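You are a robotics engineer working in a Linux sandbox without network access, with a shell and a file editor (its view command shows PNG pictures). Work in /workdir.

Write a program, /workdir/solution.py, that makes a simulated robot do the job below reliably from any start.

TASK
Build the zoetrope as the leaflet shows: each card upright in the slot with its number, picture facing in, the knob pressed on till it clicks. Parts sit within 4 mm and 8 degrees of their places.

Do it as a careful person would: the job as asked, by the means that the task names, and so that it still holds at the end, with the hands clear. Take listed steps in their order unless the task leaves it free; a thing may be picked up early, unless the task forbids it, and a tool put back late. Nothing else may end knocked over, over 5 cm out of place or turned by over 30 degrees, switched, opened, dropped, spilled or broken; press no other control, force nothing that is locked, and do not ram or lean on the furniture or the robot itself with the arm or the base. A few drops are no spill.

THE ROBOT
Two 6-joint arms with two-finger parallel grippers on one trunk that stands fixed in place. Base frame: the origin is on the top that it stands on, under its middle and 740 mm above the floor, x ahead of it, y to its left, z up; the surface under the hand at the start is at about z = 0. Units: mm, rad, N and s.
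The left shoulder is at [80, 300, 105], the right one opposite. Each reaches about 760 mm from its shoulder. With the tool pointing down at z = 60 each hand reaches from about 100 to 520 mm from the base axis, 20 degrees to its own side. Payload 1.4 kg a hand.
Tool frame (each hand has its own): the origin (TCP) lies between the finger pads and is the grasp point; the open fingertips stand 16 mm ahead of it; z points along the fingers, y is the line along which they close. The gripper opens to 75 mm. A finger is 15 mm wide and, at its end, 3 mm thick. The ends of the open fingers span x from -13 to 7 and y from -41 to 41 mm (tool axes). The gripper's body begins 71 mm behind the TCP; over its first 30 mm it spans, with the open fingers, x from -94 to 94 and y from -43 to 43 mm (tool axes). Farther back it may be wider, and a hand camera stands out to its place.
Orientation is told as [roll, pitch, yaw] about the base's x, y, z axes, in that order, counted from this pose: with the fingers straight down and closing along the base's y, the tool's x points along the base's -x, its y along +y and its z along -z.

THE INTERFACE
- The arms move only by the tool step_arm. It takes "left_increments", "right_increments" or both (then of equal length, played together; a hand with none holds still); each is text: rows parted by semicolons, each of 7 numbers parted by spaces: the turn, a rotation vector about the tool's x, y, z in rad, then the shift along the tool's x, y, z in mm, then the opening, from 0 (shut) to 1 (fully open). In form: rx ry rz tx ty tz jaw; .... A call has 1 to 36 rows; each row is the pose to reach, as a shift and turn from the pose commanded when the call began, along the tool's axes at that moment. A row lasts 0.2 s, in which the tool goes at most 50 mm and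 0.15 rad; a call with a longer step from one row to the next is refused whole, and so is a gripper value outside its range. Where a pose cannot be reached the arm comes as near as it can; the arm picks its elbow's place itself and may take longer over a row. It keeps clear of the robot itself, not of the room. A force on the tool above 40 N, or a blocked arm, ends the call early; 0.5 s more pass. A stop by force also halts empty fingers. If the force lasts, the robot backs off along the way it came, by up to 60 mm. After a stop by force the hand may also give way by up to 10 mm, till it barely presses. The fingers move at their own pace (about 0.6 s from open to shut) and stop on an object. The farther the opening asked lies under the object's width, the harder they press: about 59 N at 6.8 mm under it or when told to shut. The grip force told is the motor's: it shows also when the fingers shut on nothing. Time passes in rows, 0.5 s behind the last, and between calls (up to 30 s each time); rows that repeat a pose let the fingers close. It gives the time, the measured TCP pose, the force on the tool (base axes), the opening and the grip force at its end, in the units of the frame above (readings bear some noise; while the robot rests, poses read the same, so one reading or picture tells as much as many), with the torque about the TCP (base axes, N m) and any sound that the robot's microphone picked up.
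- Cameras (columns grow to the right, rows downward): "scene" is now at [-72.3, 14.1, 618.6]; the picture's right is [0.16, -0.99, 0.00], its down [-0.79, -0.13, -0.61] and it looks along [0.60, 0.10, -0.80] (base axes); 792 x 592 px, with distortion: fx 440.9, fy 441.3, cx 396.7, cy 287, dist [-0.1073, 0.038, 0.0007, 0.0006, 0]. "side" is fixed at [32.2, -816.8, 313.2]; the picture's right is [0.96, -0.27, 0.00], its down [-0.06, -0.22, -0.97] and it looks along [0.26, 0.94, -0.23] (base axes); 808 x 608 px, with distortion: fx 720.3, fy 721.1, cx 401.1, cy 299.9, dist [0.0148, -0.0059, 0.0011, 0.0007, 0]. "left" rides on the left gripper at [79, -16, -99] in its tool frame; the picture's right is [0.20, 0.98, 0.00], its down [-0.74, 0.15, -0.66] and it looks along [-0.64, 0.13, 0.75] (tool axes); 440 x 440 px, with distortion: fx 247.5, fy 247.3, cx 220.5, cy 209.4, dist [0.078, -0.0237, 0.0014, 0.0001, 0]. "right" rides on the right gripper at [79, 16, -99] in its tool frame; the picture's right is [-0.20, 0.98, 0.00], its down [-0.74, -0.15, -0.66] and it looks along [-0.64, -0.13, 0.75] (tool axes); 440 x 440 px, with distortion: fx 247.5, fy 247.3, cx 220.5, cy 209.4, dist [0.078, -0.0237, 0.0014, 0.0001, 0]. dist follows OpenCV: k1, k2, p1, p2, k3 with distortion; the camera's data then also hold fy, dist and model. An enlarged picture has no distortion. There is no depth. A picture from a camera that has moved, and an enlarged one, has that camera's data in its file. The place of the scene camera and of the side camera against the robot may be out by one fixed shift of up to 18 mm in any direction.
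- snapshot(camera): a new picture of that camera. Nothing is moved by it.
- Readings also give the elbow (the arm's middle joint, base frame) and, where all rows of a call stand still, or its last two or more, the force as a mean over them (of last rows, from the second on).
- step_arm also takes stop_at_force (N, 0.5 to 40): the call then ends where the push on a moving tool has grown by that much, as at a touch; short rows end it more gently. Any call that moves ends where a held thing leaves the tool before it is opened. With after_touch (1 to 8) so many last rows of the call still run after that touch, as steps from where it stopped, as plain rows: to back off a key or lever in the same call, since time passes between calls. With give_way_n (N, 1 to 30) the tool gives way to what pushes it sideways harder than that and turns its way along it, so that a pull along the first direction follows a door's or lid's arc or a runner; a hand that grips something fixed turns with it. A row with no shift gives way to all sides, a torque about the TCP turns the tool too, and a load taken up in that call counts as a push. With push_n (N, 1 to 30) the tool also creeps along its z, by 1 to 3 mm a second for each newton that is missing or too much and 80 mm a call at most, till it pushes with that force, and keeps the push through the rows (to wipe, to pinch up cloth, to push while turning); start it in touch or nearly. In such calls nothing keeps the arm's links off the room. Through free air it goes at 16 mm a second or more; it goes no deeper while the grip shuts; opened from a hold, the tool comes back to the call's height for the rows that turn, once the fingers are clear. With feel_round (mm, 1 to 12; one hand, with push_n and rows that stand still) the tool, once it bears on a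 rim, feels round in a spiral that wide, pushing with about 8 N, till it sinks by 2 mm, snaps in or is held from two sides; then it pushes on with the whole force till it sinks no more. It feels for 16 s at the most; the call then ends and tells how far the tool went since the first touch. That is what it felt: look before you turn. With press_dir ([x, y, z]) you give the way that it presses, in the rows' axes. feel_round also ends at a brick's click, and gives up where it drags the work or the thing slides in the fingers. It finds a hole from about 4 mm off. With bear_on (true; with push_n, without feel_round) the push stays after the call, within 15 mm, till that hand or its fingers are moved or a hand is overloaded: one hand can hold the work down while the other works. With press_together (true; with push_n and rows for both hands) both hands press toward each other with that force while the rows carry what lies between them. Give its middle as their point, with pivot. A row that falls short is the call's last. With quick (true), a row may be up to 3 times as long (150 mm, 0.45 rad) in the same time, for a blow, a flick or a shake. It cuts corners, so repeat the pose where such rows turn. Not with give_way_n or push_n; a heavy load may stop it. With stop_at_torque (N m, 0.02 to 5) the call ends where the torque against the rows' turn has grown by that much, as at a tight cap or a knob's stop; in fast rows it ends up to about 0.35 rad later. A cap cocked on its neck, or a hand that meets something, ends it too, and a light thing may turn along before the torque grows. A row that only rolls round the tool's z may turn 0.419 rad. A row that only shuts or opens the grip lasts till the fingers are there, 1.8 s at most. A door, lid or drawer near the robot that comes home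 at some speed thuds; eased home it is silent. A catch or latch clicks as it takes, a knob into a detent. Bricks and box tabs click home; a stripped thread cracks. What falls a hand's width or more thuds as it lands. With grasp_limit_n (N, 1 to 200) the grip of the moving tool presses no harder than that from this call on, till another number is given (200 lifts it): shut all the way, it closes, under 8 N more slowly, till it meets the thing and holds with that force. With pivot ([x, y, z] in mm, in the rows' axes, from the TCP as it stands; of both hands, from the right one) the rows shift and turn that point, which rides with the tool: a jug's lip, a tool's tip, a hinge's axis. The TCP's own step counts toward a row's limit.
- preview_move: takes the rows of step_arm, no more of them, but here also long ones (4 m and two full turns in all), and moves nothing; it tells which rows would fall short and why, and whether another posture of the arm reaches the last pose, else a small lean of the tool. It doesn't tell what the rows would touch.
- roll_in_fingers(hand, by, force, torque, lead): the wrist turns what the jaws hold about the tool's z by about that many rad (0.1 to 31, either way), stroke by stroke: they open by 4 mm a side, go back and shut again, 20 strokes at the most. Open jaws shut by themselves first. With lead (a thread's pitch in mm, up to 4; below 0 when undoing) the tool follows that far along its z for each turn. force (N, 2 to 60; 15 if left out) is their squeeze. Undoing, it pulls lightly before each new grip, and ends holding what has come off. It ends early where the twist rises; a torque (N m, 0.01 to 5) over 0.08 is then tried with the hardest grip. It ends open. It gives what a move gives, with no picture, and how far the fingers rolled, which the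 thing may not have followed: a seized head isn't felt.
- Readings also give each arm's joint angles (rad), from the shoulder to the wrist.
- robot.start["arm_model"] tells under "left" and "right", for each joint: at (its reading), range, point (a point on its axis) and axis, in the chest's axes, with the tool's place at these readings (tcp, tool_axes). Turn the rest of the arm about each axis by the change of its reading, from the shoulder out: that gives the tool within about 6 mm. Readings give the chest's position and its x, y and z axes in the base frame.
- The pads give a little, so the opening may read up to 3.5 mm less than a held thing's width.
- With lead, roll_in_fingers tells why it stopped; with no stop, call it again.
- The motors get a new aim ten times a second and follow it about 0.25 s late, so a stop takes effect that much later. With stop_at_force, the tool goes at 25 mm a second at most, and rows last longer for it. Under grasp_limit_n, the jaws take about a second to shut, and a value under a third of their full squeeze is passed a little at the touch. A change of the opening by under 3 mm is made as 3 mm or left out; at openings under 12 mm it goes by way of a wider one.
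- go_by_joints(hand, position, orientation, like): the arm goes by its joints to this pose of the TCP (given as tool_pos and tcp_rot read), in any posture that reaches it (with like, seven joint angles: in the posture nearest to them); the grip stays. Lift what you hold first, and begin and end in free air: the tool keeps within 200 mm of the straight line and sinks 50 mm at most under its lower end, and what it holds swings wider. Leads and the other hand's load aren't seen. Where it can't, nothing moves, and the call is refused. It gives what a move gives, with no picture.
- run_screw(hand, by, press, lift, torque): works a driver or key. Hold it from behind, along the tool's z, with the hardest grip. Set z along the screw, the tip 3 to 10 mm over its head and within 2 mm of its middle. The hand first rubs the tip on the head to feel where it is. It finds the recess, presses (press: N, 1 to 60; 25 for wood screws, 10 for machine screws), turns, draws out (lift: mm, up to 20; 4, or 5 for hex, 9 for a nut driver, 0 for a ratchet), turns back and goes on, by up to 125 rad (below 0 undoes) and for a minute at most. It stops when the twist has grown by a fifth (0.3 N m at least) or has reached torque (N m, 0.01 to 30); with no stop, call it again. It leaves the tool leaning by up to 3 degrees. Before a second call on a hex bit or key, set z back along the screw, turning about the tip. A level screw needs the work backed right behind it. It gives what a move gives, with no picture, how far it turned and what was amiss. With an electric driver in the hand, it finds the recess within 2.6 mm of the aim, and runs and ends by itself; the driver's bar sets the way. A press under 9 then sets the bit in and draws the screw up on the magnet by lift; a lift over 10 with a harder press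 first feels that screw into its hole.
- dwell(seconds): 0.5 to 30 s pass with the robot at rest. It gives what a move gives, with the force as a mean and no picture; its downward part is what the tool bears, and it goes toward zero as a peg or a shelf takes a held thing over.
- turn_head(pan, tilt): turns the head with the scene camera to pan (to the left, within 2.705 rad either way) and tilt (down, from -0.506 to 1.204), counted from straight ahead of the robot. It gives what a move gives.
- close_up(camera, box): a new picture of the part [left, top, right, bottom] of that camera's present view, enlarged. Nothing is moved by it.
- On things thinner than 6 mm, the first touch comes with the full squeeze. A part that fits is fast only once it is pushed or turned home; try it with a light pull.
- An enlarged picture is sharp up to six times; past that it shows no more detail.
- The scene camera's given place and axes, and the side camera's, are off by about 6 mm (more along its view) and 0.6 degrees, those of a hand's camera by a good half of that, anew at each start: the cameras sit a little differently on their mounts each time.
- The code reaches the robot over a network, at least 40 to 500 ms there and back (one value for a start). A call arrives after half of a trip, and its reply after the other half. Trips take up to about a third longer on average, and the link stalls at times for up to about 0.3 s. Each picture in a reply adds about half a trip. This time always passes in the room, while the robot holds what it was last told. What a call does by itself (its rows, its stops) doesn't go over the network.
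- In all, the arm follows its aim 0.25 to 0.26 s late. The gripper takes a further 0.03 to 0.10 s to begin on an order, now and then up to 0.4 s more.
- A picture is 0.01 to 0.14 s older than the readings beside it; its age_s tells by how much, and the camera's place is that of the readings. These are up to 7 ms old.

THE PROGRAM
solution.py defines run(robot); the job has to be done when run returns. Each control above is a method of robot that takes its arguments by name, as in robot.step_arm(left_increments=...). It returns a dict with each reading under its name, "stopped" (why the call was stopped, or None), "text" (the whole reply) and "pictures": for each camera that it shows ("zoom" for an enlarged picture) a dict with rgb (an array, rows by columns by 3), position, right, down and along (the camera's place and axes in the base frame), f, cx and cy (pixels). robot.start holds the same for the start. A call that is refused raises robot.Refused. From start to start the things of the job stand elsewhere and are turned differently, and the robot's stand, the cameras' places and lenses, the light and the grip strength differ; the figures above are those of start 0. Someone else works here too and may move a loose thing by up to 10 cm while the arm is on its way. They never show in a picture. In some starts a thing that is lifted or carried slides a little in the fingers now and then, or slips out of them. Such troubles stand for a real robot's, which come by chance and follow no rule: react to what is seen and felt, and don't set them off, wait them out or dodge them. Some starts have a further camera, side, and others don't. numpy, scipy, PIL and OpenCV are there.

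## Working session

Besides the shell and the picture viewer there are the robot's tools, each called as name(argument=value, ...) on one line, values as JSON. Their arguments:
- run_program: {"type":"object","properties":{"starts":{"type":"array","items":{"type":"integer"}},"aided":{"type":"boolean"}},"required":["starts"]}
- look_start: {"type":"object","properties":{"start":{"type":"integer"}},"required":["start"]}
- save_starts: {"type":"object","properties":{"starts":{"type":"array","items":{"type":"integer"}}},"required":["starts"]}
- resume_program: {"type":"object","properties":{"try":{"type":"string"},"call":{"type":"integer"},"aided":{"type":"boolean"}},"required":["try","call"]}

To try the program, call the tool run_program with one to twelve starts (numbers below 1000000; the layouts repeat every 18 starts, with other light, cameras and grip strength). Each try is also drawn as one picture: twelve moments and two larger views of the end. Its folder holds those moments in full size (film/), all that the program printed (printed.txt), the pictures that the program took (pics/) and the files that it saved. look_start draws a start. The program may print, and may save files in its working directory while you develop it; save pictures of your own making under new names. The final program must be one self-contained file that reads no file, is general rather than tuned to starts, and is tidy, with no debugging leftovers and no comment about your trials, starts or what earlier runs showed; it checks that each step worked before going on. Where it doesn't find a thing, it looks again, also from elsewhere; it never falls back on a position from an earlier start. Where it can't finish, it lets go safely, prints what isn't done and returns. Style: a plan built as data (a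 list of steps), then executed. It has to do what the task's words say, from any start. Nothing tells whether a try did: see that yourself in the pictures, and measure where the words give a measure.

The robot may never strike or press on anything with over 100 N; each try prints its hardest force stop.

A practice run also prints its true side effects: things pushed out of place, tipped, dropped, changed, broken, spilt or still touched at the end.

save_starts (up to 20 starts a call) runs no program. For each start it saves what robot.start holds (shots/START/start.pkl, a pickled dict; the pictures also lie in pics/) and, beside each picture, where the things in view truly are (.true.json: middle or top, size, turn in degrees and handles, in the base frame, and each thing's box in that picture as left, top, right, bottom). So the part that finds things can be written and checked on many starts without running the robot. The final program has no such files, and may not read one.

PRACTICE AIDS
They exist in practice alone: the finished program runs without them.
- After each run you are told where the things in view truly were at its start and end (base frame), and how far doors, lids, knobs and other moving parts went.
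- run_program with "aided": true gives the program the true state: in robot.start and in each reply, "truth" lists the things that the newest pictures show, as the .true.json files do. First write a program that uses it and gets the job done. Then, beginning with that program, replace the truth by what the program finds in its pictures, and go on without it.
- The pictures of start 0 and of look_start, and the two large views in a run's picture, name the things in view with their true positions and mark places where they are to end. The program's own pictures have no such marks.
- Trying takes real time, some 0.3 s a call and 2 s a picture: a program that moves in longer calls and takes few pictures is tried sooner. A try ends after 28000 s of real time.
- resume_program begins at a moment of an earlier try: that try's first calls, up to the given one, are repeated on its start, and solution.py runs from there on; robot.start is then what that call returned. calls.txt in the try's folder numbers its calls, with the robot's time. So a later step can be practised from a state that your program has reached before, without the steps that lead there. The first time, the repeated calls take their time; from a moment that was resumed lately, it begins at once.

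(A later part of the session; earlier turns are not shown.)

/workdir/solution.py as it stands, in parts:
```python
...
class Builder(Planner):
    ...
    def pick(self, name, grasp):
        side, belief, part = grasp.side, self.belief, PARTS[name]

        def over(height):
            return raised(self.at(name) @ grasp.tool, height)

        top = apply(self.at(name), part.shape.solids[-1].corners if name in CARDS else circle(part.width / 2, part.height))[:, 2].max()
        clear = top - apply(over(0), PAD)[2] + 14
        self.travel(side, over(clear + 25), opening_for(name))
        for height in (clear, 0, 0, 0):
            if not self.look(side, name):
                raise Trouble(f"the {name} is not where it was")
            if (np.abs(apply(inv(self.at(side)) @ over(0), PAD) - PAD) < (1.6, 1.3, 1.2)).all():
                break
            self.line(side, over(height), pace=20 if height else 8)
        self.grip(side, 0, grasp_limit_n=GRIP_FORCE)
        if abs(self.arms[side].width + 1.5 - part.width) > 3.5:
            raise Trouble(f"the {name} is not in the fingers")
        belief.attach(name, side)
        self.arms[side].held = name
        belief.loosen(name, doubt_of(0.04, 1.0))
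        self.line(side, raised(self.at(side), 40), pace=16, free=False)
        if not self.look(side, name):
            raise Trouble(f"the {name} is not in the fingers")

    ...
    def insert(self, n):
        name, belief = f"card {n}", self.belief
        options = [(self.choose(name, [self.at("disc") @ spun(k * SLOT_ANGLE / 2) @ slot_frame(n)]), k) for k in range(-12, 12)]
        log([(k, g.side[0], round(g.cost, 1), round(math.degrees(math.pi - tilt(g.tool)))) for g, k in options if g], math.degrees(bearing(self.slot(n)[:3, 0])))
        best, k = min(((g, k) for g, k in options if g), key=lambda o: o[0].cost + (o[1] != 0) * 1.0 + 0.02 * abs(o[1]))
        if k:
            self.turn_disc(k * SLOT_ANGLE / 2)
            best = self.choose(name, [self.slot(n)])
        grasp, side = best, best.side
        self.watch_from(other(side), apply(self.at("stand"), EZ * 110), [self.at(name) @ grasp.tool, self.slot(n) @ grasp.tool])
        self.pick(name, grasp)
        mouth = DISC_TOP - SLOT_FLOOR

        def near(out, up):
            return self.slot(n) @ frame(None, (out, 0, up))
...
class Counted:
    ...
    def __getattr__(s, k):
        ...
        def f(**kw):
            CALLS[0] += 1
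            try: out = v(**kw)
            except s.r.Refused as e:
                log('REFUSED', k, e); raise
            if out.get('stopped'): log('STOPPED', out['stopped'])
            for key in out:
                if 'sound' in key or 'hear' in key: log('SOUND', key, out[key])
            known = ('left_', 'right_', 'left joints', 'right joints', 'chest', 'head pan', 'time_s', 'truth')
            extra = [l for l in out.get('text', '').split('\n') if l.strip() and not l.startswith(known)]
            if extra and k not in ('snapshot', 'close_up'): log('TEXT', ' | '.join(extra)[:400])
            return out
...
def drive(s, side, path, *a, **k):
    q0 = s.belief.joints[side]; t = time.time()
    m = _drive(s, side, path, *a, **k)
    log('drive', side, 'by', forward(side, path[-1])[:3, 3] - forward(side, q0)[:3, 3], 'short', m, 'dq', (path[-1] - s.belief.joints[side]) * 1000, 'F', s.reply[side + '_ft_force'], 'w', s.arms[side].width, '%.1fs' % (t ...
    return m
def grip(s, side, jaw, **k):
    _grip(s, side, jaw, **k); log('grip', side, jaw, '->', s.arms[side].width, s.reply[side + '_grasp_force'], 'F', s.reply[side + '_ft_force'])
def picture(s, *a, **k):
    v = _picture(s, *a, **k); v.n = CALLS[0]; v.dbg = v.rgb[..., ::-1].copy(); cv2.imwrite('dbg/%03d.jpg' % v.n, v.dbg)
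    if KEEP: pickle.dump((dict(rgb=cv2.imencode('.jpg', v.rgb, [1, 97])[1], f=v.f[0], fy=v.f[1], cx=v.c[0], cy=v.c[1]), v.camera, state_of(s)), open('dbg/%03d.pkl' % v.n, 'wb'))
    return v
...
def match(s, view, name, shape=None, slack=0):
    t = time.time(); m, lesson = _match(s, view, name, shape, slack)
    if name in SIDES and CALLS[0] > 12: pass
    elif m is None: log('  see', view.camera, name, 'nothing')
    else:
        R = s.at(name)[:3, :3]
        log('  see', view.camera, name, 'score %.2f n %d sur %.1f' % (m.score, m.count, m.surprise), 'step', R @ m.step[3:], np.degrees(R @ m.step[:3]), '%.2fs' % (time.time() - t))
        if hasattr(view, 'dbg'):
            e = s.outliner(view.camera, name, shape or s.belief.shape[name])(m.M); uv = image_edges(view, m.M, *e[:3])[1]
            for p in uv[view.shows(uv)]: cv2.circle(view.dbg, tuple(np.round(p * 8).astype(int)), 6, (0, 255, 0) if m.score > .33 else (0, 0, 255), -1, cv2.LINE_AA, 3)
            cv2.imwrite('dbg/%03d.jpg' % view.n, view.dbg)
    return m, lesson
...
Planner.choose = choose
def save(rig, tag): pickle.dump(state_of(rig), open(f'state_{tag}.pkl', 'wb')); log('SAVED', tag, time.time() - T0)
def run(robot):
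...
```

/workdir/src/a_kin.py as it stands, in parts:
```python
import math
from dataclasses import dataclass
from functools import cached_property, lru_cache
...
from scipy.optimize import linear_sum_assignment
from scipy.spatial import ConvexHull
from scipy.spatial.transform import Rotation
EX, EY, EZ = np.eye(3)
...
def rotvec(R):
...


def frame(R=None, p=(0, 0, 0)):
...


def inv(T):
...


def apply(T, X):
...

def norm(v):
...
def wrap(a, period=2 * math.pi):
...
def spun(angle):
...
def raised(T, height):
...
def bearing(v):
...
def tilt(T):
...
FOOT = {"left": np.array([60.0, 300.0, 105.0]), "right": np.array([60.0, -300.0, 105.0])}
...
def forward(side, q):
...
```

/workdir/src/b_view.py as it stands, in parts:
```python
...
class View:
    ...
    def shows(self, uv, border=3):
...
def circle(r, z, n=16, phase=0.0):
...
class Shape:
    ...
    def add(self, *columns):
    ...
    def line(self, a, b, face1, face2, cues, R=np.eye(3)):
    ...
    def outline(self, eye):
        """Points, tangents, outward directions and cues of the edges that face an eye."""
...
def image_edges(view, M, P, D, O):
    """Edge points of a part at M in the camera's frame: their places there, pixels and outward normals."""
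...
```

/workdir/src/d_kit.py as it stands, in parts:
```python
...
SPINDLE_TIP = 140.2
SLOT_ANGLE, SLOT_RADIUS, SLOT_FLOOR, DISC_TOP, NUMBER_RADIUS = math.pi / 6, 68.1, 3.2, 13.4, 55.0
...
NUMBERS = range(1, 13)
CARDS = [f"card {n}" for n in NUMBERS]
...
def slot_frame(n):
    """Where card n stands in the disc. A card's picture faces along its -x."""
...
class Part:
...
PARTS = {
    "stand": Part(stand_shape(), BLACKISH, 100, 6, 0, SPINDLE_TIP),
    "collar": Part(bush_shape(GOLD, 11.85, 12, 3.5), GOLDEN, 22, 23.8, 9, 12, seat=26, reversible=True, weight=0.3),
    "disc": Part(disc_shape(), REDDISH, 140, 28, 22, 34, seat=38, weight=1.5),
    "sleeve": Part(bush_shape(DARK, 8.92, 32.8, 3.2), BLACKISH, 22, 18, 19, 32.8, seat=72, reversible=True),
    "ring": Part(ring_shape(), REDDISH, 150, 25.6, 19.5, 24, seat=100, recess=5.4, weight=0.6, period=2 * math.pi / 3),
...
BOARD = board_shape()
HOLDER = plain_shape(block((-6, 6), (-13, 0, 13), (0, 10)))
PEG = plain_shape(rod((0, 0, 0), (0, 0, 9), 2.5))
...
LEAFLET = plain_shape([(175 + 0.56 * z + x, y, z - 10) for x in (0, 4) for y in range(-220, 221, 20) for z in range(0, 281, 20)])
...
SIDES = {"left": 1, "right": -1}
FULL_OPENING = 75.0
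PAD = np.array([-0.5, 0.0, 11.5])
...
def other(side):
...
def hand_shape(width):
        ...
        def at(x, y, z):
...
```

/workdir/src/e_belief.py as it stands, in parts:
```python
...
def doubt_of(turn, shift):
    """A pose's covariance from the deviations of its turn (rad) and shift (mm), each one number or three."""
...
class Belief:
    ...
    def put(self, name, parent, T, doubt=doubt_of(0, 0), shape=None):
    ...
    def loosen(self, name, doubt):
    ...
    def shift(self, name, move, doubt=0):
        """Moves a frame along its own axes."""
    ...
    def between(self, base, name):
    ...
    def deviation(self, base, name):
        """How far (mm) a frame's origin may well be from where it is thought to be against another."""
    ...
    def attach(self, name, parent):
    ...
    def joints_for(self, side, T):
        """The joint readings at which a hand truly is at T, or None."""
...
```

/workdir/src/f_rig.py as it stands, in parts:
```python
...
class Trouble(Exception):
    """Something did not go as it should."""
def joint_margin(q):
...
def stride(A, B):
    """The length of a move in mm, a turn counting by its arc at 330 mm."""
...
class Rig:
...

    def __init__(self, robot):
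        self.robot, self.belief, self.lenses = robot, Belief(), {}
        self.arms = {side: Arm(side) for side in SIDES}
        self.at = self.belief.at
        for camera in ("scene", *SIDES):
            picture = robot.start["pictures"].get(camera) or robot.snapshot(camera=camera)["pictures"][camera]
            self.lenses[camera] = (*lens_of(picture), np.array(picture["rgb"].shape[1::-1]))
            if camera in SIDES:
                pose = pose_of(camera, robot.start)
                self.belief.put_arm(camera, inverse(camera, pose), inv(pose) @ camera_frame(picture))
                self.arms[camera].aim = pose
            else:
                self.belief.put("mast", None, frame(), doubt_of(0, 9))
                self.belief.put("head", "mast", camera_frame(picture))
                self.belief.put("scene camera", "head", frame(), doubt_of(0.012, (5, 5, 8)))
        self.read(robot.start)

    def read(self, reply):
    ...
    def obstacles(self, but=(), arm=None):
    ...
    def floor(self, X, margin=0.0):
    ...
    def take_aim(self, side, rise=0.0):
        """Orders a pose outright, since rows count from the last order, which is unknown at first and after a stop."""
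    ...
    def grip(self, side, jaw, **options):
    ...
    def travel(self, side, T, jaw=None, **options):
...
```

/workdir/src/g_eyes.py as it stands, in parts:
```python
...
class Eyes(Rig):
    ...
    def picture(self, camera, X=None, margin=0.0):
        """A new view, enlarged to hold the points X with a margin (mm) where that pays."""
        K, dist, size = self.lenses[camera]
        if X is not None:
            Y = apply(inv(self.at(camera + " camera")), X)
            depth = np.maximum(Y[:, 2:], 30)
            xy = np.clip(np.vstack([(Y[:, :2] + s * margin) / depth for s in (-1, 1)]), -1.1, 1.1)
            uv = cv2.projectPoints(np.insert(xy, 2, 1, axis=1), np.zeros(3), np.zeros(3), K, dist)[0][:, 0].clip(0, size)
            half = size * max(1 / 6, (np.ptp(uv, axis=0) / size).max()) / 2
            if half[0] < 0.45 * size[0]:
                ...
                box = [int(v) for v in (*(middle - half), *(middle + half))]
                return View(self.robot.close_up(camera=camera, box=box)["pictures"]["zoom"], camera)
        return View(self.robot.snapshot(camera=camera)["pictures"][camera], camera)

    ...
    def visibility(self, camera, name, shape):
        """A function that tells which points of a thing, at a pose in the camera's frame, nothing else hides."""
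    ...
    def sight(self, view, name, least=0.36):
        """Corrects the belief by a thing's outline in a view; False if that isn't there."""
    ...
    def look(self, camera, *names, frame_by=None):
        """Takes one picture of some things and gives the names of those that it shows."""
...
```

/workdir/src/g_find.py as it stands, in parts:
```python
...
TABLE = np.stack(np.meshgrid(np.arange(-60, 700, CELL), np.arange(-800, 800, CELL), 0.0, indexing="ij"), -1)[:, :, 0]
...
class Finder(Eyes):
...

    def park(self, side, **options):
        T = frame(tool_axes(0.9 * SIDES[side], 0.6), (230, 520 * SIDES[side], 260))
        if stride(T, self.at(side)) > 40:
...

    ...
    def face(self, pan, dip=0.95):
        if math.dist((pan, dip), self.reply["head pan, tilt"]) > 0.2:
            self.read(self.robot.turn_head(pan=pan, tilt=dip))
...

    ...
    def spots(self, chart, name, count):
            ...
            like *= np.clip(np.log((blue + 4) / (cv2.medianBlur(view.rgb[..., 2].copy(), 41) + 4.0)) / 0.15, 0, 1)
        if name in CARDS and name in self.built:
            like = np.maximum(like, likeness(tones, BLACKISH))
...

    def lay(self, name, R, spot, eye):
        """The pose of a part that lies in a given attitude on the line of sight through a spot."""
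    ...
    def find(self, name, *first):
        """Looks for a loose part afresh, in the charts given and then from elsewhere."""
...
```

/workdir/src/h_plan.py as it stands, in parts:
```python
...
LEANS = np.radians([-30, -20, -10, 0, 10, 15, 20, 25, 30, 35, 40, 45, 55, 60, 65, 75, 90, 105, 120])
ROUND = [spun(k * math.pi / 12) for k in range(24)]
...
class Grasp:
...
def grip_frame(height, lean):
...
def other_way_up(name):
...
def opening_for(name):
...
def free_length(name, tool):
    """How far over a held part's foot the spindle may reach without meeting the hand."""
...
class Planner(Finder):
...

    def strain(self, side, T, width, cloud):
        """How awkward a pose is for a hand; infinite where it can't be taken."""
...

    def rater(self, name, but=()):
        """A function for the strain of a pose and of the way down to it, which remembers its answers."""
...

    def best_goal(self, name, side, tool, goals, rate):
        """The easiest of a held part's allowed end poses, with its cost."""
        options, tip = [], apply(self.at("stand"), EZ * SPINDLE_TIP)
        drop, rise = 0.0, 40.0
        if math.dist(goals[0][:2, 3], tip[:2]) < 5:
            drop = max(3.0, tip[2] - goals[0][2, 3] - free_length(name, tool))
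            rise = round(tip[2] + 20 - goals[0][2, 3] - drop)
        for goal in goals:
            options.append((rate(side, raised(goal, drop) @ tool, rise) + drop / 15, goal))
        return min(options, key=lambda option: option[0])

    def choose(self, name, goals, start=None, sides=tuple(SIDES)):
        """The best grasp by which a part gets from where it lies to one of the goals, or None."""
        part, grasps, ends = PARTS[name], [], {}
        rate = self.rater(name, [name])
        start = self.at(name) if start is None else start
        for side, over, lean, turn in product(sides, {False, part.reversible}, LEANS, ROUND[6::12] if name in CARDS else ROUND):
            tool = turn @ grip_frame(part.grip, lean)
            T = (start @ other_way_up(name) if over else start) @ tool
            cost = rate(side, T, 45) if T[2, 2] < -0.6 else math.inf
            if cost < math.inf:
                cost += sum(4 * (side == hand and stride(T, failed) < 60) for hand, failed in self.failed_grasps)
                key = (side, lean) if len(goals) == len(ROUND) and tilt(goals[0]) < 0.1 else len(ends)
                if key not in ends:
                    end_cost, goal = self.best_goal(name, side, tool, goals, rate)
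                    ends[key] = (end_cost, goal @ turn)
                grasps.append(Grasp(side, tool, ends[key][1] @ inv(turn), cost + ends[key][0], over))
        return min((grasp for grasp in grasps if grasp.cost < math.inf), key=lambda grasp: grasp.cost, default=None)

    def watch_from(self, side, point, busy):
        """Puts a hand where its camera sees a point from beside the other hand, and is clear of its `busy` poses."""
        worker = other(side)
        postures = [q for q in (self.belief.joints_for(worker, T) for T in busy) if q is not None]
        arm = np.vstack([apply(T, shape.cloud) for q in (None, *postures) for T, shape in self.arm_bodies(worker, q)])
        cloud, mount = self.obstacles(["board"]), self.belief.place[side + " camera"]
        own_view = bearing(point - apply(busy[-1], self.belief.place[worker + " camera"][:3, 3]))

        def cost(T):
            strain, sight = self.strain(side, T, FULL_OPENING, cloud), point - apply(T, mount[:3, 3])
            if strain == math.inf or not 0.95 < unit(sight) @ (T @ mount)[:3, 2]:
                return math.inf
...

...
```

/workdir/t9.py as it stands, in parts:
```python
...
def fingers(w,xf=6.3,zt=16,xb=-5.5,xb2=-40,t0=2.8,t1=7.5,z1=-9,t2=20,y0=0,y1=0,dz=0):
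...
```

```bash
cd /workdir && python3 - <<'E'
s=open('src/g_find.py').read()
s=s.replace("self.built","self.dropped")
s=s.replace('''    def park(self''','''    def __init__(self, robot):
        super().__init__(robot)
        self.greys, self.dropped = {}, set()

    def park(self''')
open('src/g_find.py','w').write(s)
s=open('src/h_plan.py').read()
s=s.replace('''    def strain(self''','''    def __init__(self, robot):
        super().__init__(robot)
        self.failed_grasps = []

    def spindle_over(self, point):
        """How far the spindle reaches over a point; nothing unless the point is on its axis."""
        x, y, z = apply(inv(self.at("stand")), point)
        return max(SPINDLE_TIP - z, 0.0) if math.hypot(x, y) < 12 else 0.0

    def strain(self''')
a=s.index('    def best_goal'); b=s.index('    def watch_from')
s=s[:a]+'''    def best_goal(self, name, side, tool, goals, rate):
        """The cost of the easiest of a held part's allowed end poses, and that pose."""
        spindle = self.spindle_over(goals[0][:3, 3])
        drop = max(4.0, spindle - free_length(name, tool)) if spindle else 0.0
        rise = round(spindle - drop + 20) if spindle else 35
        return min(((rate(side, raised(goal, drop) @ tool, rise) + drop / 15, goal) for goal in goals), key=lambda option: option[0])

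    def choose(self, name, goals, start=None, rate=None):
        """The best grasp by which a part gets from where it lies to one of the goals, or None."""
        part, grasps, ends = PARTS[name], [], {}
        rate = rate or self.rater(name, [name])
        start = self.at(name) if start is None else start
        for side, over, lean, turn in product(SIDES, {False, part.reversible}, LEANS, ROUND[6::12] if name in CARDS else ROUND):
            tool = turn @ grip_frame(part.grip, lean)
            T = (start @ other_way_up(name) if over else start) @ tool
            cost = rate(side, T, 40) if T[2, 2] < -0.6 else math.inf
            if cost < math.inf:
                cost += 2 * lean ** 2 + sum(4 * (side == hand and stride(T, failed) < 60) for hand, failed in self.failed_grasps)
                key = (side, lean) if len(goals) == len(ROUND) else len(ends)
                if key not in ends:
                    end_cost, goal = self.best_goal(name, side, tool, goals, rate)
                    ends[key] = (end_cost, goal @ turn)
                grasps.append(Grasp(side, tool, ends[key][1] @ inv(turn), cost + ends[key][0], over))
        return min((grasp for grasp in grasps if grasp.cost < math.inf), key=lambda grasp: grasp.cost, default=None)

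    def free_spots(self, name):
        """Some level places with room about them, in easy reach."""
        radius, X = PARTS[name].shape.radius, TABLE[76:200:8, 96:-96:8].reshape(-1, 3)
        X = X[self.floor(X, radius + 15) == self.floor(X, -radius - 15)]
        room = cKDTree(self.obstacles([name, "board"])[:, :2]).query(X[:, :2])[0] - radius
        reach = np.min([np.linalg.norm((X - foot)[:, :2], axis=1) for foot in FOOT.values()], 0)
        cost = 0.6 * np.abs(reach - 290) + 0.1 * np.linalg.norm(X - self.at(name)[:3, 3], axis=1) - np.minimum(room, 90)
        spots = []
        for k in np.argsort(cost):
            if len(spots) < 4 and room[k] > 20 and all(math.dist(X[k], spot) > 90 for spot in spots):
                spots.append(X[k])
        return spots

    def detour(self, name, goals):
        """A grasp that takes a part to a free spot, upright if it can be, from where it can be taken to a goal."""
        spots = self.free_spots(name)
        for spot in spots:
            upright = [raised(frame(None, spot), self.floor(spot)) @ turn for turn in ROUND]
            grasp = self.choose(name, upright)
            if grasp and self.choose(name, goals, upright[0]):
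                return grasp
        for spot in spots:
            poses = [self.lay(name, (turn @ self.at(name))[:3, :3], spot, spot + 1000 * EZ) for turn in ROUND[::2]]
            grasps = [grasp for grasp in (self.choose(name, [T]) for T in poses) if grasp]
            options = [(grasp.cost + onward.cost, grasp) for grasp in grasps for onward in [self.choose(name, goals, grasp.goal)] if onward]
            if options:
                return min(options, key=lambda option: option[0])[1]
        self.belief.shape.pop(name)
        raise Trouble(f"no hand can take the {name} as it lies")

'''+s[b:]
open('src/h_plan.py','w').write(s)
s=open('src/a_kin.py').read()
s=s.replace("import ConvexHull","import ConvexHull, cKDTree")
open('src/a_kin.py','w').write(s)
E
cat > src/i_job.py <<'E'


# ---------------------------------------------------------------- taking and putting down

GRIP_FORCE = 40


class Handler(Planner):
    """Picks parts up and lets them go, and gets back to a safe state after trouble."""

    def holder(self, name):
        return next((side for side, arm in self.arms.items() if arm.held == name), None)

    def lose(self, name, why):
        side = self.holder(name)
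        if side:
            self.arms[side].held = None
            self.belief.attach(name, "board")
            self.dropped.add(name)
        self.belief.shape.pop(name, None)
        raise Trouble(f"the {name} {why}")

    def rise(self, side, height, **options):
        """Lifts a hand, and at least far enough for it and its load to be off the spindle."""
        held = self.arms[side].held
        spindle = self.spindle_over(self.at(held)[:3, 3] if held else apply(self.at(side), PAD))
        self.line(side, raised(self.at(side), max(height, spindle + 14)), **options)

    def stand_by(self, side, busy):
        self.watch_from(other(side), apply(self.at("stand"), EZ * 110), busy)

    def reach_round(self, name, side, tool, seen_by):
        """Brings the open fingers round a part, by sight."""
        def over(height):
            return raised(self.at(name) @ tool, height)

        pads = apply(over(0), PAD)
        top = apply(self.at(name), np.vstack([circle(PARTS[name].width / 2, z) for z in (0, PARTS[name].height)]))[:, 2].max()
        clear = max(top - pads[2], self.spindle_over(pads)) + 11
        self.travel(side, over(clear + 18), opening_for(name))
        for stage in range(6):
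            if name not in self.look(side, *seen_by):
                return False
            miss = np.abs(apply(inv(self.at(side)) @ over(0), PAD) - PAD)
            if (miss < (2.0, 1.5, 3.0 if name in CARDS else 1.3)).all() or stage == 5:
                return True
            if stage:
                self.line(side, over(0), pace=12 if miss.max() > 8 else 5, free=False)
            elif self.belief.deviation(side, name) < 2.5:
                self.line(side, over(clear), over(0), pace=14)
            else:
                self.line(side, over(clear), pace=14)

    def pick(self, name, grasp):
        side, belief = grasp.side, self.belief
        if grasp.turned_over:
            belief.shift(name, other_way_up(name))
        self.failed_grasps.append((side, self.at(name) @ grasp.tool))
        self.stand_by(side, [self.at(name) @ grasp.tool, raised(grasp.goal, 100) @ grasp.tool, grasp.goal @ grasp.tool])
        if not self.reach_round(name, side, grasp.tool, [name]):
            self.lose(name, "is not where it was")
        self.grip(side, 0, grasp_limit_n=GRIP_FORCE)
        if abs(self.arms[side].width + 1.2 - PARTS[name].width) > 3:
            self.lose(name, "was missed")
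        belief.attach(name, side)
        self.arms[side].held = name
        belief.loosen(name, doubt_of(0.04, 1.0))
        self.rise(side, 30, pace=14, free=False, rest=0)
        self.check_hold(side)
        self.failed_grasps.pop()
        self.dropped.discard(name)

    def check_hold(self, side):
        name = self.arms[side].held
        if self.arms[side].width < min(PARTS[name].width - 2, 12) or not self.look(side, name):
            self.lose(name, "is not in the fingers")

    def hand_for(self, side, goal):
        return goal @ inv(self.belief.place[self.arms[side].held])

    def carry(self, side, *goals, **options):
        self.line(side, *(self.hand_for(side, goal) for goal in goals), **options)

    def let_go(self, side, parent, T, doubt):
        arm = self.arms[side]
        self.grip(side, opening_for(arm.held) - 3)
        self.belief.put(arm.held, parent, T, doubt)
        arm.held = None
        self.rise(side, 30, pace=20, rest=1, free=False)

    def put_down(self, side, goal):
        name = self.arms[side].held
        self.travel(side, self.hand_for(side, raised(goal, 28)))
        self.check_hold(side)
        view = self.picture(side)
        for mark in ("board", "stand", "disc", "ring"):
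            if mark in self.belief.shape:
                self.sight(view, mark, 0.5)
        self.look("scene", name)
        self.carry(side, raised(goal, -1 - min(self.belief.deviation("board", name), 4)), pace=7, free=False)
        self.let_go(side, "board", inv(self.at("board")) @ goal, doubt_of(0.03, 4))
        if not self.look(side, name):
            self.belief.shape.pop(name)

    def fetch(self, name, goals):
        """Gets a part into a hand in a way that suits one of the goals. Gives that hand and that goal."""
        side = self.holder(name)
        if side:
            return side, min(goals, key=lambda goal: stride(goal, self.at(name)) - 1000 * joint_margin(
                self.belief.joints_for(side, self.hand_for(side, goal))))
        for _ in range(3):
            if name not in self.belief.shape:
                self.find(name)
            grasp = self.choose(name, goals)
            if grasp:
                self.pick(name, grasp)
                return grasp.side, grasp.goal
            grasp = self.detour(name, goals)
            self.pick(name, grasp)
            self.put_down(grasp.side, grasp.goal)
        raise Trouble(f"the {name} won't lie so that it can be taken")

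    def recover(self):
        """Opens empty fingers and lifts a hand that is among the things, so that a step can begin again."""
        for side, arm in self.arms.items():
            with suppress(Trouble):
                if arm.held:
                    self.check_hold(side)
            with suppress(Trouble, self.robot.Refused):
                if not arm.held and arm.jaw == 0:
                    self.grip(side, arm.width + 13)
                if self.room(side, self.belief.joints[side], self.obstacles([arm.held]), arm.width) < 25:
                    self.rise(side, 35, pace=14, free=False)
            with suppress(self.robot.Refused):
                if not arm.in_step:
                    self.take_aim(side)


# ---------------------------------------------------------------- the steps

class Builder(Handler):
    """The steps of the job. Each checks its result, and can be run again after trouble."""

    def wake(self):
        """Clears the view, and finds how each hand's camera sits by its own fingers."""
        for side, arm in self.arms.items():
            self.take_aim(side, 40)
            for jaw in (FULL_OPENING, 16):
                if jaw != arm.jaw:
                    self.park(side, jaw=jaw)
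                self.sight(self.picture(side, apply(self.at(side), hand_shape(arm.width).rows[:, :3]), 10), side, 0.45)

    def find_parts(self):
        chart = self.chart("scene")
        for name in ("disc", "ring", "collar", "sleeve", "knob", "washer"):
            if name not in self.belief.shape:
                self.find(name, chart)
                chart = self.chart("scene") if PARTS[name].patch > 50 else chart

    def misfit(self, name, goal):
        """How far a part's foot is off a goal, in the goal's axes, and how far it leans from it."""
        step = inv(goal) @ self.at(name)
        return step[:3, 3], tilt(step)

    def on_spindle(self, turn, height):
        return self.at("stand") @ raised(spun(turn), height)

    def gauge(self, name, side, wide=False):
        """Where a part's foot is against the stand's, seen from two or three sides."""
        X = apply(self.at(name), PARTS[name].shape.cloud)
        X = np.vstack([X, apply(self.at("stand"), np.outer((0 if PARTS[name].patch > 50 else 90, SPINDLE_TIP), EZ))])
        seen = []
        for camera in (side, other(side), "scene"):
            if name not in seen or self.belief.deviation("stand", name) > 0.45 + 0.5 * wide:
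                seen += self.look(camera, "stand", name, frame_by=None if wide else X)
        if name not in seen:
            self.lose(name, "is not at the spindle")
        return self.misfit(name, self.at("stand"))[0]

    def lower_onto_spindle(self, name):
        """Fetches a part and takes it down the spindle as far as the hand has room. Gives that hand."""
        part = PARTS[name]
        spokes = bearing(self.belief.place["disc"][:3, 0]) + np.arange(3) * part.period
        turns = spokes if name == "ring" else [bearing(turn[:3, 0]) for turn in ROUND]
        side, goal = self.fetch(name, [self.on_spindle(turn, part.seat) for turn in turns])
        turn, entry = bearing((inv(self.at("stand")) @ goal)[:3, 0]), SPINDLE_TIP - part.recess
        self.travel(side, self.hand_for(side, self.on_spindle(turn, SPINDLE_TIP + 20)))
        self.belief.loosen(name, doubt_of(0.02, 0.5))
        self.gauge(name, side, wide=True)
        for attempt in range(5):
            for _ in range(4):
                self.carry(side, self.on_spindle(turn, entry + 3), pace=7, rest=2)
                if norm(self.gauge(name, side)[:2]) < 1.0:
                    break
            inside = max(entry - 10, part.seat + 3)
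            self.carry(side, self.on_spindle(turn, inside), pace=3.5, free=False, rest=1 + 2 * bool(attempt), press=min(attempt, 2) * 1.5)
            if self.gauge(name, side)[2] < max(entry - 5, inside + 3):
                break
        else:
            raise Trouble(f"the {name} doesn't go on the spindle")
        low = max(part.seat + 1.5, SPINDLE_TIP - free_length(name, inv(self.belief.place[name])))
        if inside - low > 45:
            self.carry(side, self.on_spindle(turn, low + 25), pace=14, free=False, rest=1)
            self.gauge(name, side)
        self.carry(side, self.on_spindle(turn, low), pace=8, free=False)
        return side

    def leave_on_spindle(self, name, side):
        turn = bearing(self.belief.between("stand", name)[0][:3, 0])
        self.let_go(side, "stand", raised(spun(turn), PARTS[name].seat), doubt_of((0.01, 0.01, 0.05), (0.3, 0.3, 2.5)))
        if abs(self.gauge(name, side, wide=True)[2] - PARTS[name].seat) > 30:
            raise Trouble(f"the {name} is not down on its seat")

    def thread(self, name):
        self.leave_on_spindle(name, self.lower_onto_spindle(name))

    def press_on(self, name):
        side = self.lower_onto_spindle(name)
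        log('knob', self.gauge(name, side))
        for force in (4, 8, 12, 16, 20, 25, 30):
            self.line(side, self.at(side), press=force, rest=3, free=False)
            log('press', force, self.gauge(name, side))
            if "click" in self.reply["text"]:
                break
        self.line(side, self.at(side), free=False)
        self.leave_on_spindle(name, side)

    def slot(self, n, turn=0.0):
        return self.at("disc") @ spun(turn) @ slot_frame(n)

    def turn_disc(self, angle):
        """Turns the disc by its hub."""
        for _ in range(6):
            if abs(angle) < 0.14:
                return
            stroke, rate = angle / math.ceil(abs(angle) / 2.2), self.rater("disc")
            tools = [(side, turn @ grip_frame(30, lean)) for side, lean, turn in product(SIDES, LEANS[3:12], ROUND)]
            for stroke in (stroke, stroke / 2, stroke / 4):
                costs = [sum(rate(side, self.at("disc") @ spun(a) @ tool, 95) for a in (0, stroke)) for side, tool in tools]
                if min(costs) < 14:
                    break
            else:
                break
            side, tool = tools[np.argmin(costs)]
            self.stand_by(side, [self.at("disc") @ spun(a) @ tool for a in (0, stroke, stroke / 2)])
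            if not self.reach_round("disc", side, tool, ["disc", "sleeve"]):
                break
            self.grip(side, 0, grasp_limit_n=15)
            start = self.belief.place["disc"]
            self.line(side, *(self.at("disc") @ spun(a) @ tool for a in np.linspace(0, stroke, 12)[1:]), pace=38, free=False, rest=2)
            self.grip(side, opening_for("disc"))
            self.belief.shift("disc", spun(stroke), doubt_of((0.003, 0.003, 0.06), 0))
            self.look(side, "disc", "sleeve")
            self.line(side, raised(self.at("disc") @ tool, 85), pace=25, rest=1, free=False)
            self.look(side, "disc", "sleeve")
            angle = wrap(angle - bearing((inv(start) @ self.belief.place["disc"])[:3, 0]))
        raise Trouble("the disc can't be turned")

    def bring_slot_round(self, n):
        """Turns the disc, unless card n goes in easily as it stands, so that it and the next few do."""
        name, count = CARDS[n - 1], len(ROUND)
        rate = self.rater(name, [name, *CARDS[:n]])
        grasps = [self.choose(name, [self.slot(n, k * 2 * math.pi / count)], rate=rate) for k in range(count)]
        costs = np.array([grasp.cost if grasp else math.inf for grasp in grasps])
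        easy = costs < costs.min() + 2.0
        if easy.any() and costs[0] > costs.min() + 3.5:
            def run_of(k):
                following = [(k - 2 * step) % count for step in range(min(4, 13 - n))]
                return np.cumprod(easy[following]).sum() - 0.02 * np.minimum(costs[following], 20).sum() - 0.02 * min(k, count - k)
            self.turn_disc(wrap(max(range(count), key=run_of) * 2 * math.pi / count))

    def insert(self, n):
        name, belief, mouth = CARDS[n - 1], self.belief, DISC_TOP - SLOT_FLOOR
        if name not in belief.shape:
            self.find(name)
        if not self.holder(name):
            self.bring_slot_round(n)
        side, _ = self.fetch(name, [self.slot(n)])

        def near(out, up):
            return self.slot(n) @ frame(None, (out, 0, up))

        def gauge(doubt=2.0):
            belief.loosen("disc", doubt_of((0.002, 0.002, 0.01), 0))
            seen = set()
            for camera in (side, "scene", other(side)):
                if len(seen) < 2 or belief.deviation("disc", name) > doubt:
                    seen.update(self.look(camera, "disc", name))
            if name not in seen:
                self.lose(name, "is not at its slot")
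            return self.misfit(name, self.slot(n))

        self.travel(side, self.hand_for(side, near(24, mouth + 20)))
        belief.loosen(name, doubt_of(0.02, 0.5))
        gauge()
        way = [near(7, mouth + 4)]
        for attempt in range(5):
            for _ in range(4):
                self.carry(side, *way, near(0, mouth + 2.5), pace=7, rest=2)
                way = []
                if (np.abs(gauge(0.6)[0][:2]) < (1.2, 0.9)).all():
                    break
            self.carry(side, near(0, 0.5), pace=2.5, free=False, rest=1 + 2 * bool(attempt), press=min(attempt, 1))
            if gauge()[0][2] < 4:
                break
            way = [raised(self.at(name), 3)]
        else:
            raise Trouble(f"the {name} doesn't go into its slot")
        self.let_go(side, "disc", slot_frame(n), doubt_of((0.02, 0.04, 0.02), (0.3, 1.2, 1.0)))
        off, lean = gauge()
        if norm(off) > 3.2 or lean > 0.1:
            raise Trouble(f"the {name} doesn't stand right in its slot")


# ---------------------------------------------------------------- the plan

@dataclass(frozen=True)
class Step:
    aim: str
    action: callable
    arguments: tuple = ()


PLAN = [
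    Step("clear the view and check the hands' cameras", Builder.wake),
    Step("find the stand and the board", Builder.find_board),
    Step("find and read the cards", Builder.find_cards),
    Step("find the other parts", Builder.find_parts),
    *(Step(f"put the {name} on the spindle", Builder.thread, (name,)) for name in ("collar", "disc", "sleeve")),
    *(Step(f"stand card {n} in slot {n}", Builder.insert, (n,)) for n in NUMBERS),
    *(Step(f"put the {name} on the spindle", Builder.thread, (name,)) for name in ("ring", "washer")),
    Step("press the knob on till it clicks", Builder.press_on, ("knob",)),
]
ATTEMPTS = 5


def carry_out(builder, step):
    for _ in range(ATTEMPTS):
        try:
            step.action(builder, *step.arguments)
            return True
        except (Trouble, builder.robot.Refused) as trouble:
            print(f"{step.aim}: {trouble}")
            builder.recover()
    return False


def run(robot):
    builder = Builder(robot)
    for k, step in enumerate(PLAN):
        if not carry_out(builder, step):
            print("Not done: " + "; ".join(step.aim for step in PLAN[k:]))
            break
    for side in SIDES:
        builder.park(side)
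E
sed -i 's/^from dataclasses import dataclass/from contextlib import suppress\nfrom dataclasses import dataclass/' src/a_kin.py
cat > devlog.py <<'E'


import os, pickle, time, traceback
np.set_printoptions(precision=1, suppress=True, linewidth=220)
LOG = open('log.txt', 'a'); CALLS = [0]; T0 = time.time(); os.makedirs('dbg', exist_ok=True); TRUTH = []
def log(*a): LOG.write(' '.join(map(str, ('%3d' % CALLS[0], *a))) + '\n'); LOG.flush()
_print = print
def print(*a): _print(str(a[0])[:110]); log('PRINT', *a)
def show(T): return '%s r%s' % (T[:3, 3], np.degrees(rotvec(T[:3, :3])))
class Counted:
    def __init__(s, r): s.__dict__['r'] = r
    def __getattr__(s, k):
        v = getattr(s.r, k)
        if k in ('start', 'Refused'): return v
        def f(**kw):
            CALLS[0] += 1
            if os.path.exists('/workdir/STOP') or os.path.exists('STOP'): raise SystemError('stopped by hand')
            try: out = v(**kw)
            except s.r.Refused as e:
                log('REFUSED', k, e); raise
            if out.get('stopped'): log('STOPPED', out['stopped'])
            known = ('left_', 'right_', 'left joints', 'right joints', 'chest', 'head pan', 'time_s', 'truth')
            extra = [l for l in out.get('text', '').split('\n') if l.strip() and not l.startswith(known)]
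            if extra and k not in ('snapshot', 'close_up'): log('TEXT', ' | '.join(extra)[:400], [key for key in out if not key.startswith(known)])
            return out
        return f
def wrapm(cls, name):
    old = getattr(cls, name)
    def deco(f): setattr(cls, name, lambda s, *a, **k: f(old, s, *a, **k))
    return deco
@wrapm(Rig, 'drive')
def _(old, s, side, path, *a, **k):
    q0 = s.belief.joints[side]; t = time.time(); t0 = s.reply['time_s']; P = lambda q: forward(side, q)[:3, 3]
    old(s, side, path, *a, **k)
    log(' drive', side, 'by', P(path[-1]) - P(q0), 'short', P(path[-1]) - P(s.belief.joints[side]), 'dq', (path[-1] - s.belief.joints[side]) * 1000, 'F', s.reply[side + '_ft_force'], 'w', s.arms[side].width, '%.1fs' % (time.time() - t))
@wrapm(Rig, 'grip')
def _(old, s, side, jaw, **k):
    old(s, side, jaw, **k); log(' grip', side, jaw, '->', s.arms[side].width, s.reply[side + '_grasp_force'])
@wrapm(Eyes, 'picture')
def _(old, s, *a, **k):
    v = old(s, *a, **k); v.n = CALLS[0]; v.dbg = v.rgb[..., ::-1].copy(); cv2.imwrite('dbg/%03d.jpg' % v.n, v.dbg)
    pickle.dump((dict(rgb=cv2.imencode('.jpg', v.rgb, [1, 97, cv2.IMWRITE_JPEG_SAMPLING_FACTOR, cv2.IMWRITE_JPEG_SAMPLING_FACTOR_444])[1], f=v.f[0], fy=v.f[1], cx=v.c[0], cy=v.c[1]), v.camera, state_of(s)), open('dbg/%03d.pkl' % v.n, 'wb'))
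    return v
def state_of(s):
    b = s.belief
    return dict(belief=dict(parent=dict(b.parent), place=dict(b.place), rows=dict(b.rows), joints=dict(b.joints), offsets={k: v.copy() for k, v in b.offsets.items()}, P=b.P.copy()),
                arms={k: {n: v for n, v in vars(a).items() if n != 'camera'} for k, a in s.arms.items()}, shapes=list(b.shape), calls=CALLS[0],
                rest={k: v for k, v in vars(s).items() if k not in ('robot', 'belief', 'arms', 'at', 'reply')})
def shape_named(n):
    return PARTS[n].shape if n in PARTS else dict(board=BOARD, holder=HOLDER, peg=PEG, leaflet=LEAFLET).get(n.split()[0])
def restore(s, st):
    vars(s.belief).update(st['belief']); vars(s).update(st.get('rest', {}))
    for k, a in st['arms'].items(): vars(s.arms[k]).update(a)
    s.belief.shape = {n: shape_named(n) for n in st['shapes'] if shape_named(n)}
@wrapm(Eyes, 'match')
def _(old, s, view, name, shape, *a, **k):
    t = time.time(); out = old(s, view, name, shape, *a, **k); m = out[0]; tag = '  see' + ('+' if a or k else '')
    if m is None: log(tag, view.camera, name, 'nothing')
    else:
        R = s.at(name)[:3, :3]
        log(tag, view.camera, name, 'score %.2f n %d sur %.1f' % (m.score, m.count, m.surprise), 'step', R @ m.step[3:], np.degrees(R @ m.step[:3]), '%.2fs' % (time.time() - t))
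        if hasattr(view, 'dbg'):
            e = shape.outline(inv(m.M)[:3, 3]); uv = image_edges(view, m.M, *e[:3])[1][s.visibility(view.camera, name, shape)(m.M, e[0])]
            for p in uv[view.shows(uv)]: cv2.circle(view.dbg, tuple(np.round(p * 8).astype(int)), 6, (0, 255, 0) if m.score > .36 else (255, 0, 0), -1, cv2.LINE_AA, 3)
            cv2.imwrite('dbg/%03d.jpg' % view.n, view.dbg)
    return out
@wrapm(Builder, 'misfit')
def _(old, s, name, goal):
    T = inv(goal) @ s.at(name)
    log(' rel', name, show(T if name in CARDS else T @ spun(-bearing(T[:3, 0]))), '%.2f' % s.belief.deviation('disc' if name in CARDS else 'stand', name)); return old(s, name, goal)
@wrapm(Handler, 'pick')
def _(old, s, name, g):
    log('PICK', name, g.side, 'cost %.1f lean %.0f' % (g.cost, math.degrees(math.pi - tilt(g.tool))), 'at', s.at(name)[:3, 3], 'q', s.belief.joints_for(g.side, s.at(name) @ (other_way_up(name) if g.turned_over else np.eye(4)) @ g.tool), 'to', g.goal[:3, 3], s.belief.joints_for(g.side, g.goal @ g.tool))
    old(s, name, g); log(' in hand', show(g.tool @ s.belief.place[name]))
@wrapm(Builder, 'turn_disc')
def _(old, s, a): log('TURN', round(math.degrees(a))); old(s, a)
@wrapm(Finder, 'settle')
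def _(old, s, name, T, view):
    old(s, name, T, view); T = s.at(name); c = apply(T, PARTS[name].shape.middle)
    tr = min(TRUTH, key=lambda t: math.dist(t['centre'], c), default=None)
    log('FOUND', name, c, 'tilt %.0f yaw %.0f' % (math.degrees(tilt(T)), math.degrees(bearing(T[:3, 0]))), *((tr['name'], c - tr['centre'], tr['tilt'], tr['yaw']) if tr and math.dist(tr['centre'], c) < 25 else ()))
def save(rig, tag): pickle.dump(state_of(rig), open(f'state_{tag}.pkl', 'wb')); log('SAVED', tag, 'real %.0f sim %.0f cpu %.0f' % (time.time() - T0, rig.reply['time_s'], time.process_time()))
RESUME, FIRST, LAST = None, 0, 99
_carry_out, _run = carry_out, run
def carry_out(b, step):
    k = PLAN.index(step)
    if k == 0 and RESUME:
        st = pickle.load(open(RESUME, 'rb')); restore(b, st); b.read(b.robot.start); CALLS[0] = st.get('calls', 0)
    if not FIRST <= k <= LAST: return True
    ok = _carry_out(b, step); save(b, k); return ok
def run(robot):
    TRUTH.extend(robot.start.get('truth') or [])
    try: _run(Counted(robot)); log('END')
    except Exception: log('CRASH', traceback.format_exc())
E
cat > build.sh <<'E'
#!/bin/bash
# usage: build.sh [python line appended]
cd /workdir; cat src/a_kin.py src/b_view.py src/c_fit.py src/d_kit.py src/e_belief.py src/f_rig.py src/g_eyes.py src/g_find.py src/h_plan.py src/i_job.py > final.py
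if [ "$1" = final ]; then cp final.py solution.py; else (cat final.py devlog.py; echo "$1") > solution.py; fi
python3 -c "exec(open('final.py').read())"
E
chmod +x build.sh; ./build.sh "RESUME, FIRST = '/workdir/runs/009_start0/state_2.pkl', 9"
```

```text
(no output)
```

resume_program(try="009_start0", call=186, aided=true)

```text
start 0: the program ran to its end; ended at 799 s after 377 calls; force stops 0; side effects: none; picture: runs/010_start0/film.png
truly, at the start (base frame, mm): bearing collar middle [144.0, 96.0, 6.0], turned -127.0 degrees; slotted disc middle [237.0, 359.0, 27.0], turned 148.0 degrees; spacer sleeve middle [509.0, 364.0, 26.0], turned 141.0 degrees; picture card middle [260.0, -105.0, 41.0], turned -90.0 degrees; picture card middle [260.0, -177.0, 41.0], turned -90.0 degrees; picture card middle [260.0, -249.0, 41.0], turned -90.0 degrees; picture card middle [260.0, -321.0, 41.0], turned -90.0 degrees; picture card middle [355.0, -105.0, 41.0], turned -90.0 degrees; picture card middle [355.0, -177.0, 41.0], turned -90.0 degrees; picture card middle [355.0, -249.0, 41.0], turned -90.0 degrees; picture card middle [355.0, -321.0, 41.0], turned -90.0 degrees; picture card middle [450.0, -105.0, 41.0], turned -90.0 degrees; picture card middle [450.0, -177.0, 41.0], turned -90.0 degrees; picture card middle [450.0, -249.0, 41.0], turned -90.0 degrees; picture card middle [450.0, -321.0, 41.0], turned -90.0 degrees; top ring middle [435.0, 220.0, 22.0], turned -90.0 degrees
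truly, at the end (base frame, mm): slotted disc middle [360.0, 30.0, 65.0], turned 135.0 degrees; spacer sleeve middle [360.0, 30.0, 98.0], turned 179.0 degrees; picture card middle [407.0, 79.0, 83.0], turned -45.0 degrees; picture card middle [294.0, 12.0, 83.0], turned 106.0 degrees; picture card middle [408.0, -17.0, 83.0], turned -134.0 degrees; picture card middle [311.0, 78.0, 83.0], turned 46.0 degrees; picture card middle [342.0, -36.0, 83.0], turned 166.0 degrees; picture card middle [342.0, 96.0, 83.0], turned 15.0 degrees; picture card middle [425.0, 13.0, 83.0], turned -104.0 degrees; picture card middle [312.0, -19.0, 83.0], turned 135.0 degrees; picture card middle [378.0, -35.0, 83.0], turned -165.0 degrees; picture card middle [294.0, 47.0, 83.0], turned 76.0 degrees; picture card middle [425.0, 48.0, 83.0], turned -74.0 degrees; picture card middle [377.0, 96.0, 83.0], turned -15.0 degrees; top ring middle [360.0, 30.0, 120.0], turned -105.0 degrees; thrust washer middle [360.0, 30.0, 136.0], turned -103.0 degrees
put the ring on the spindle: the ring is not where it was
put the washer on the spindle: the washer is not at the spindle
put the washer on the spindle: the washer is not where it was
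put the washer on the spindle: the washer is not where it was
put the washer on the spindle: no hand can take the washer as it lies
put the washer on the spindle: no hand can take the washer as it lies
Not done: put the washer on the spindle; press the knob on till it clicks
```

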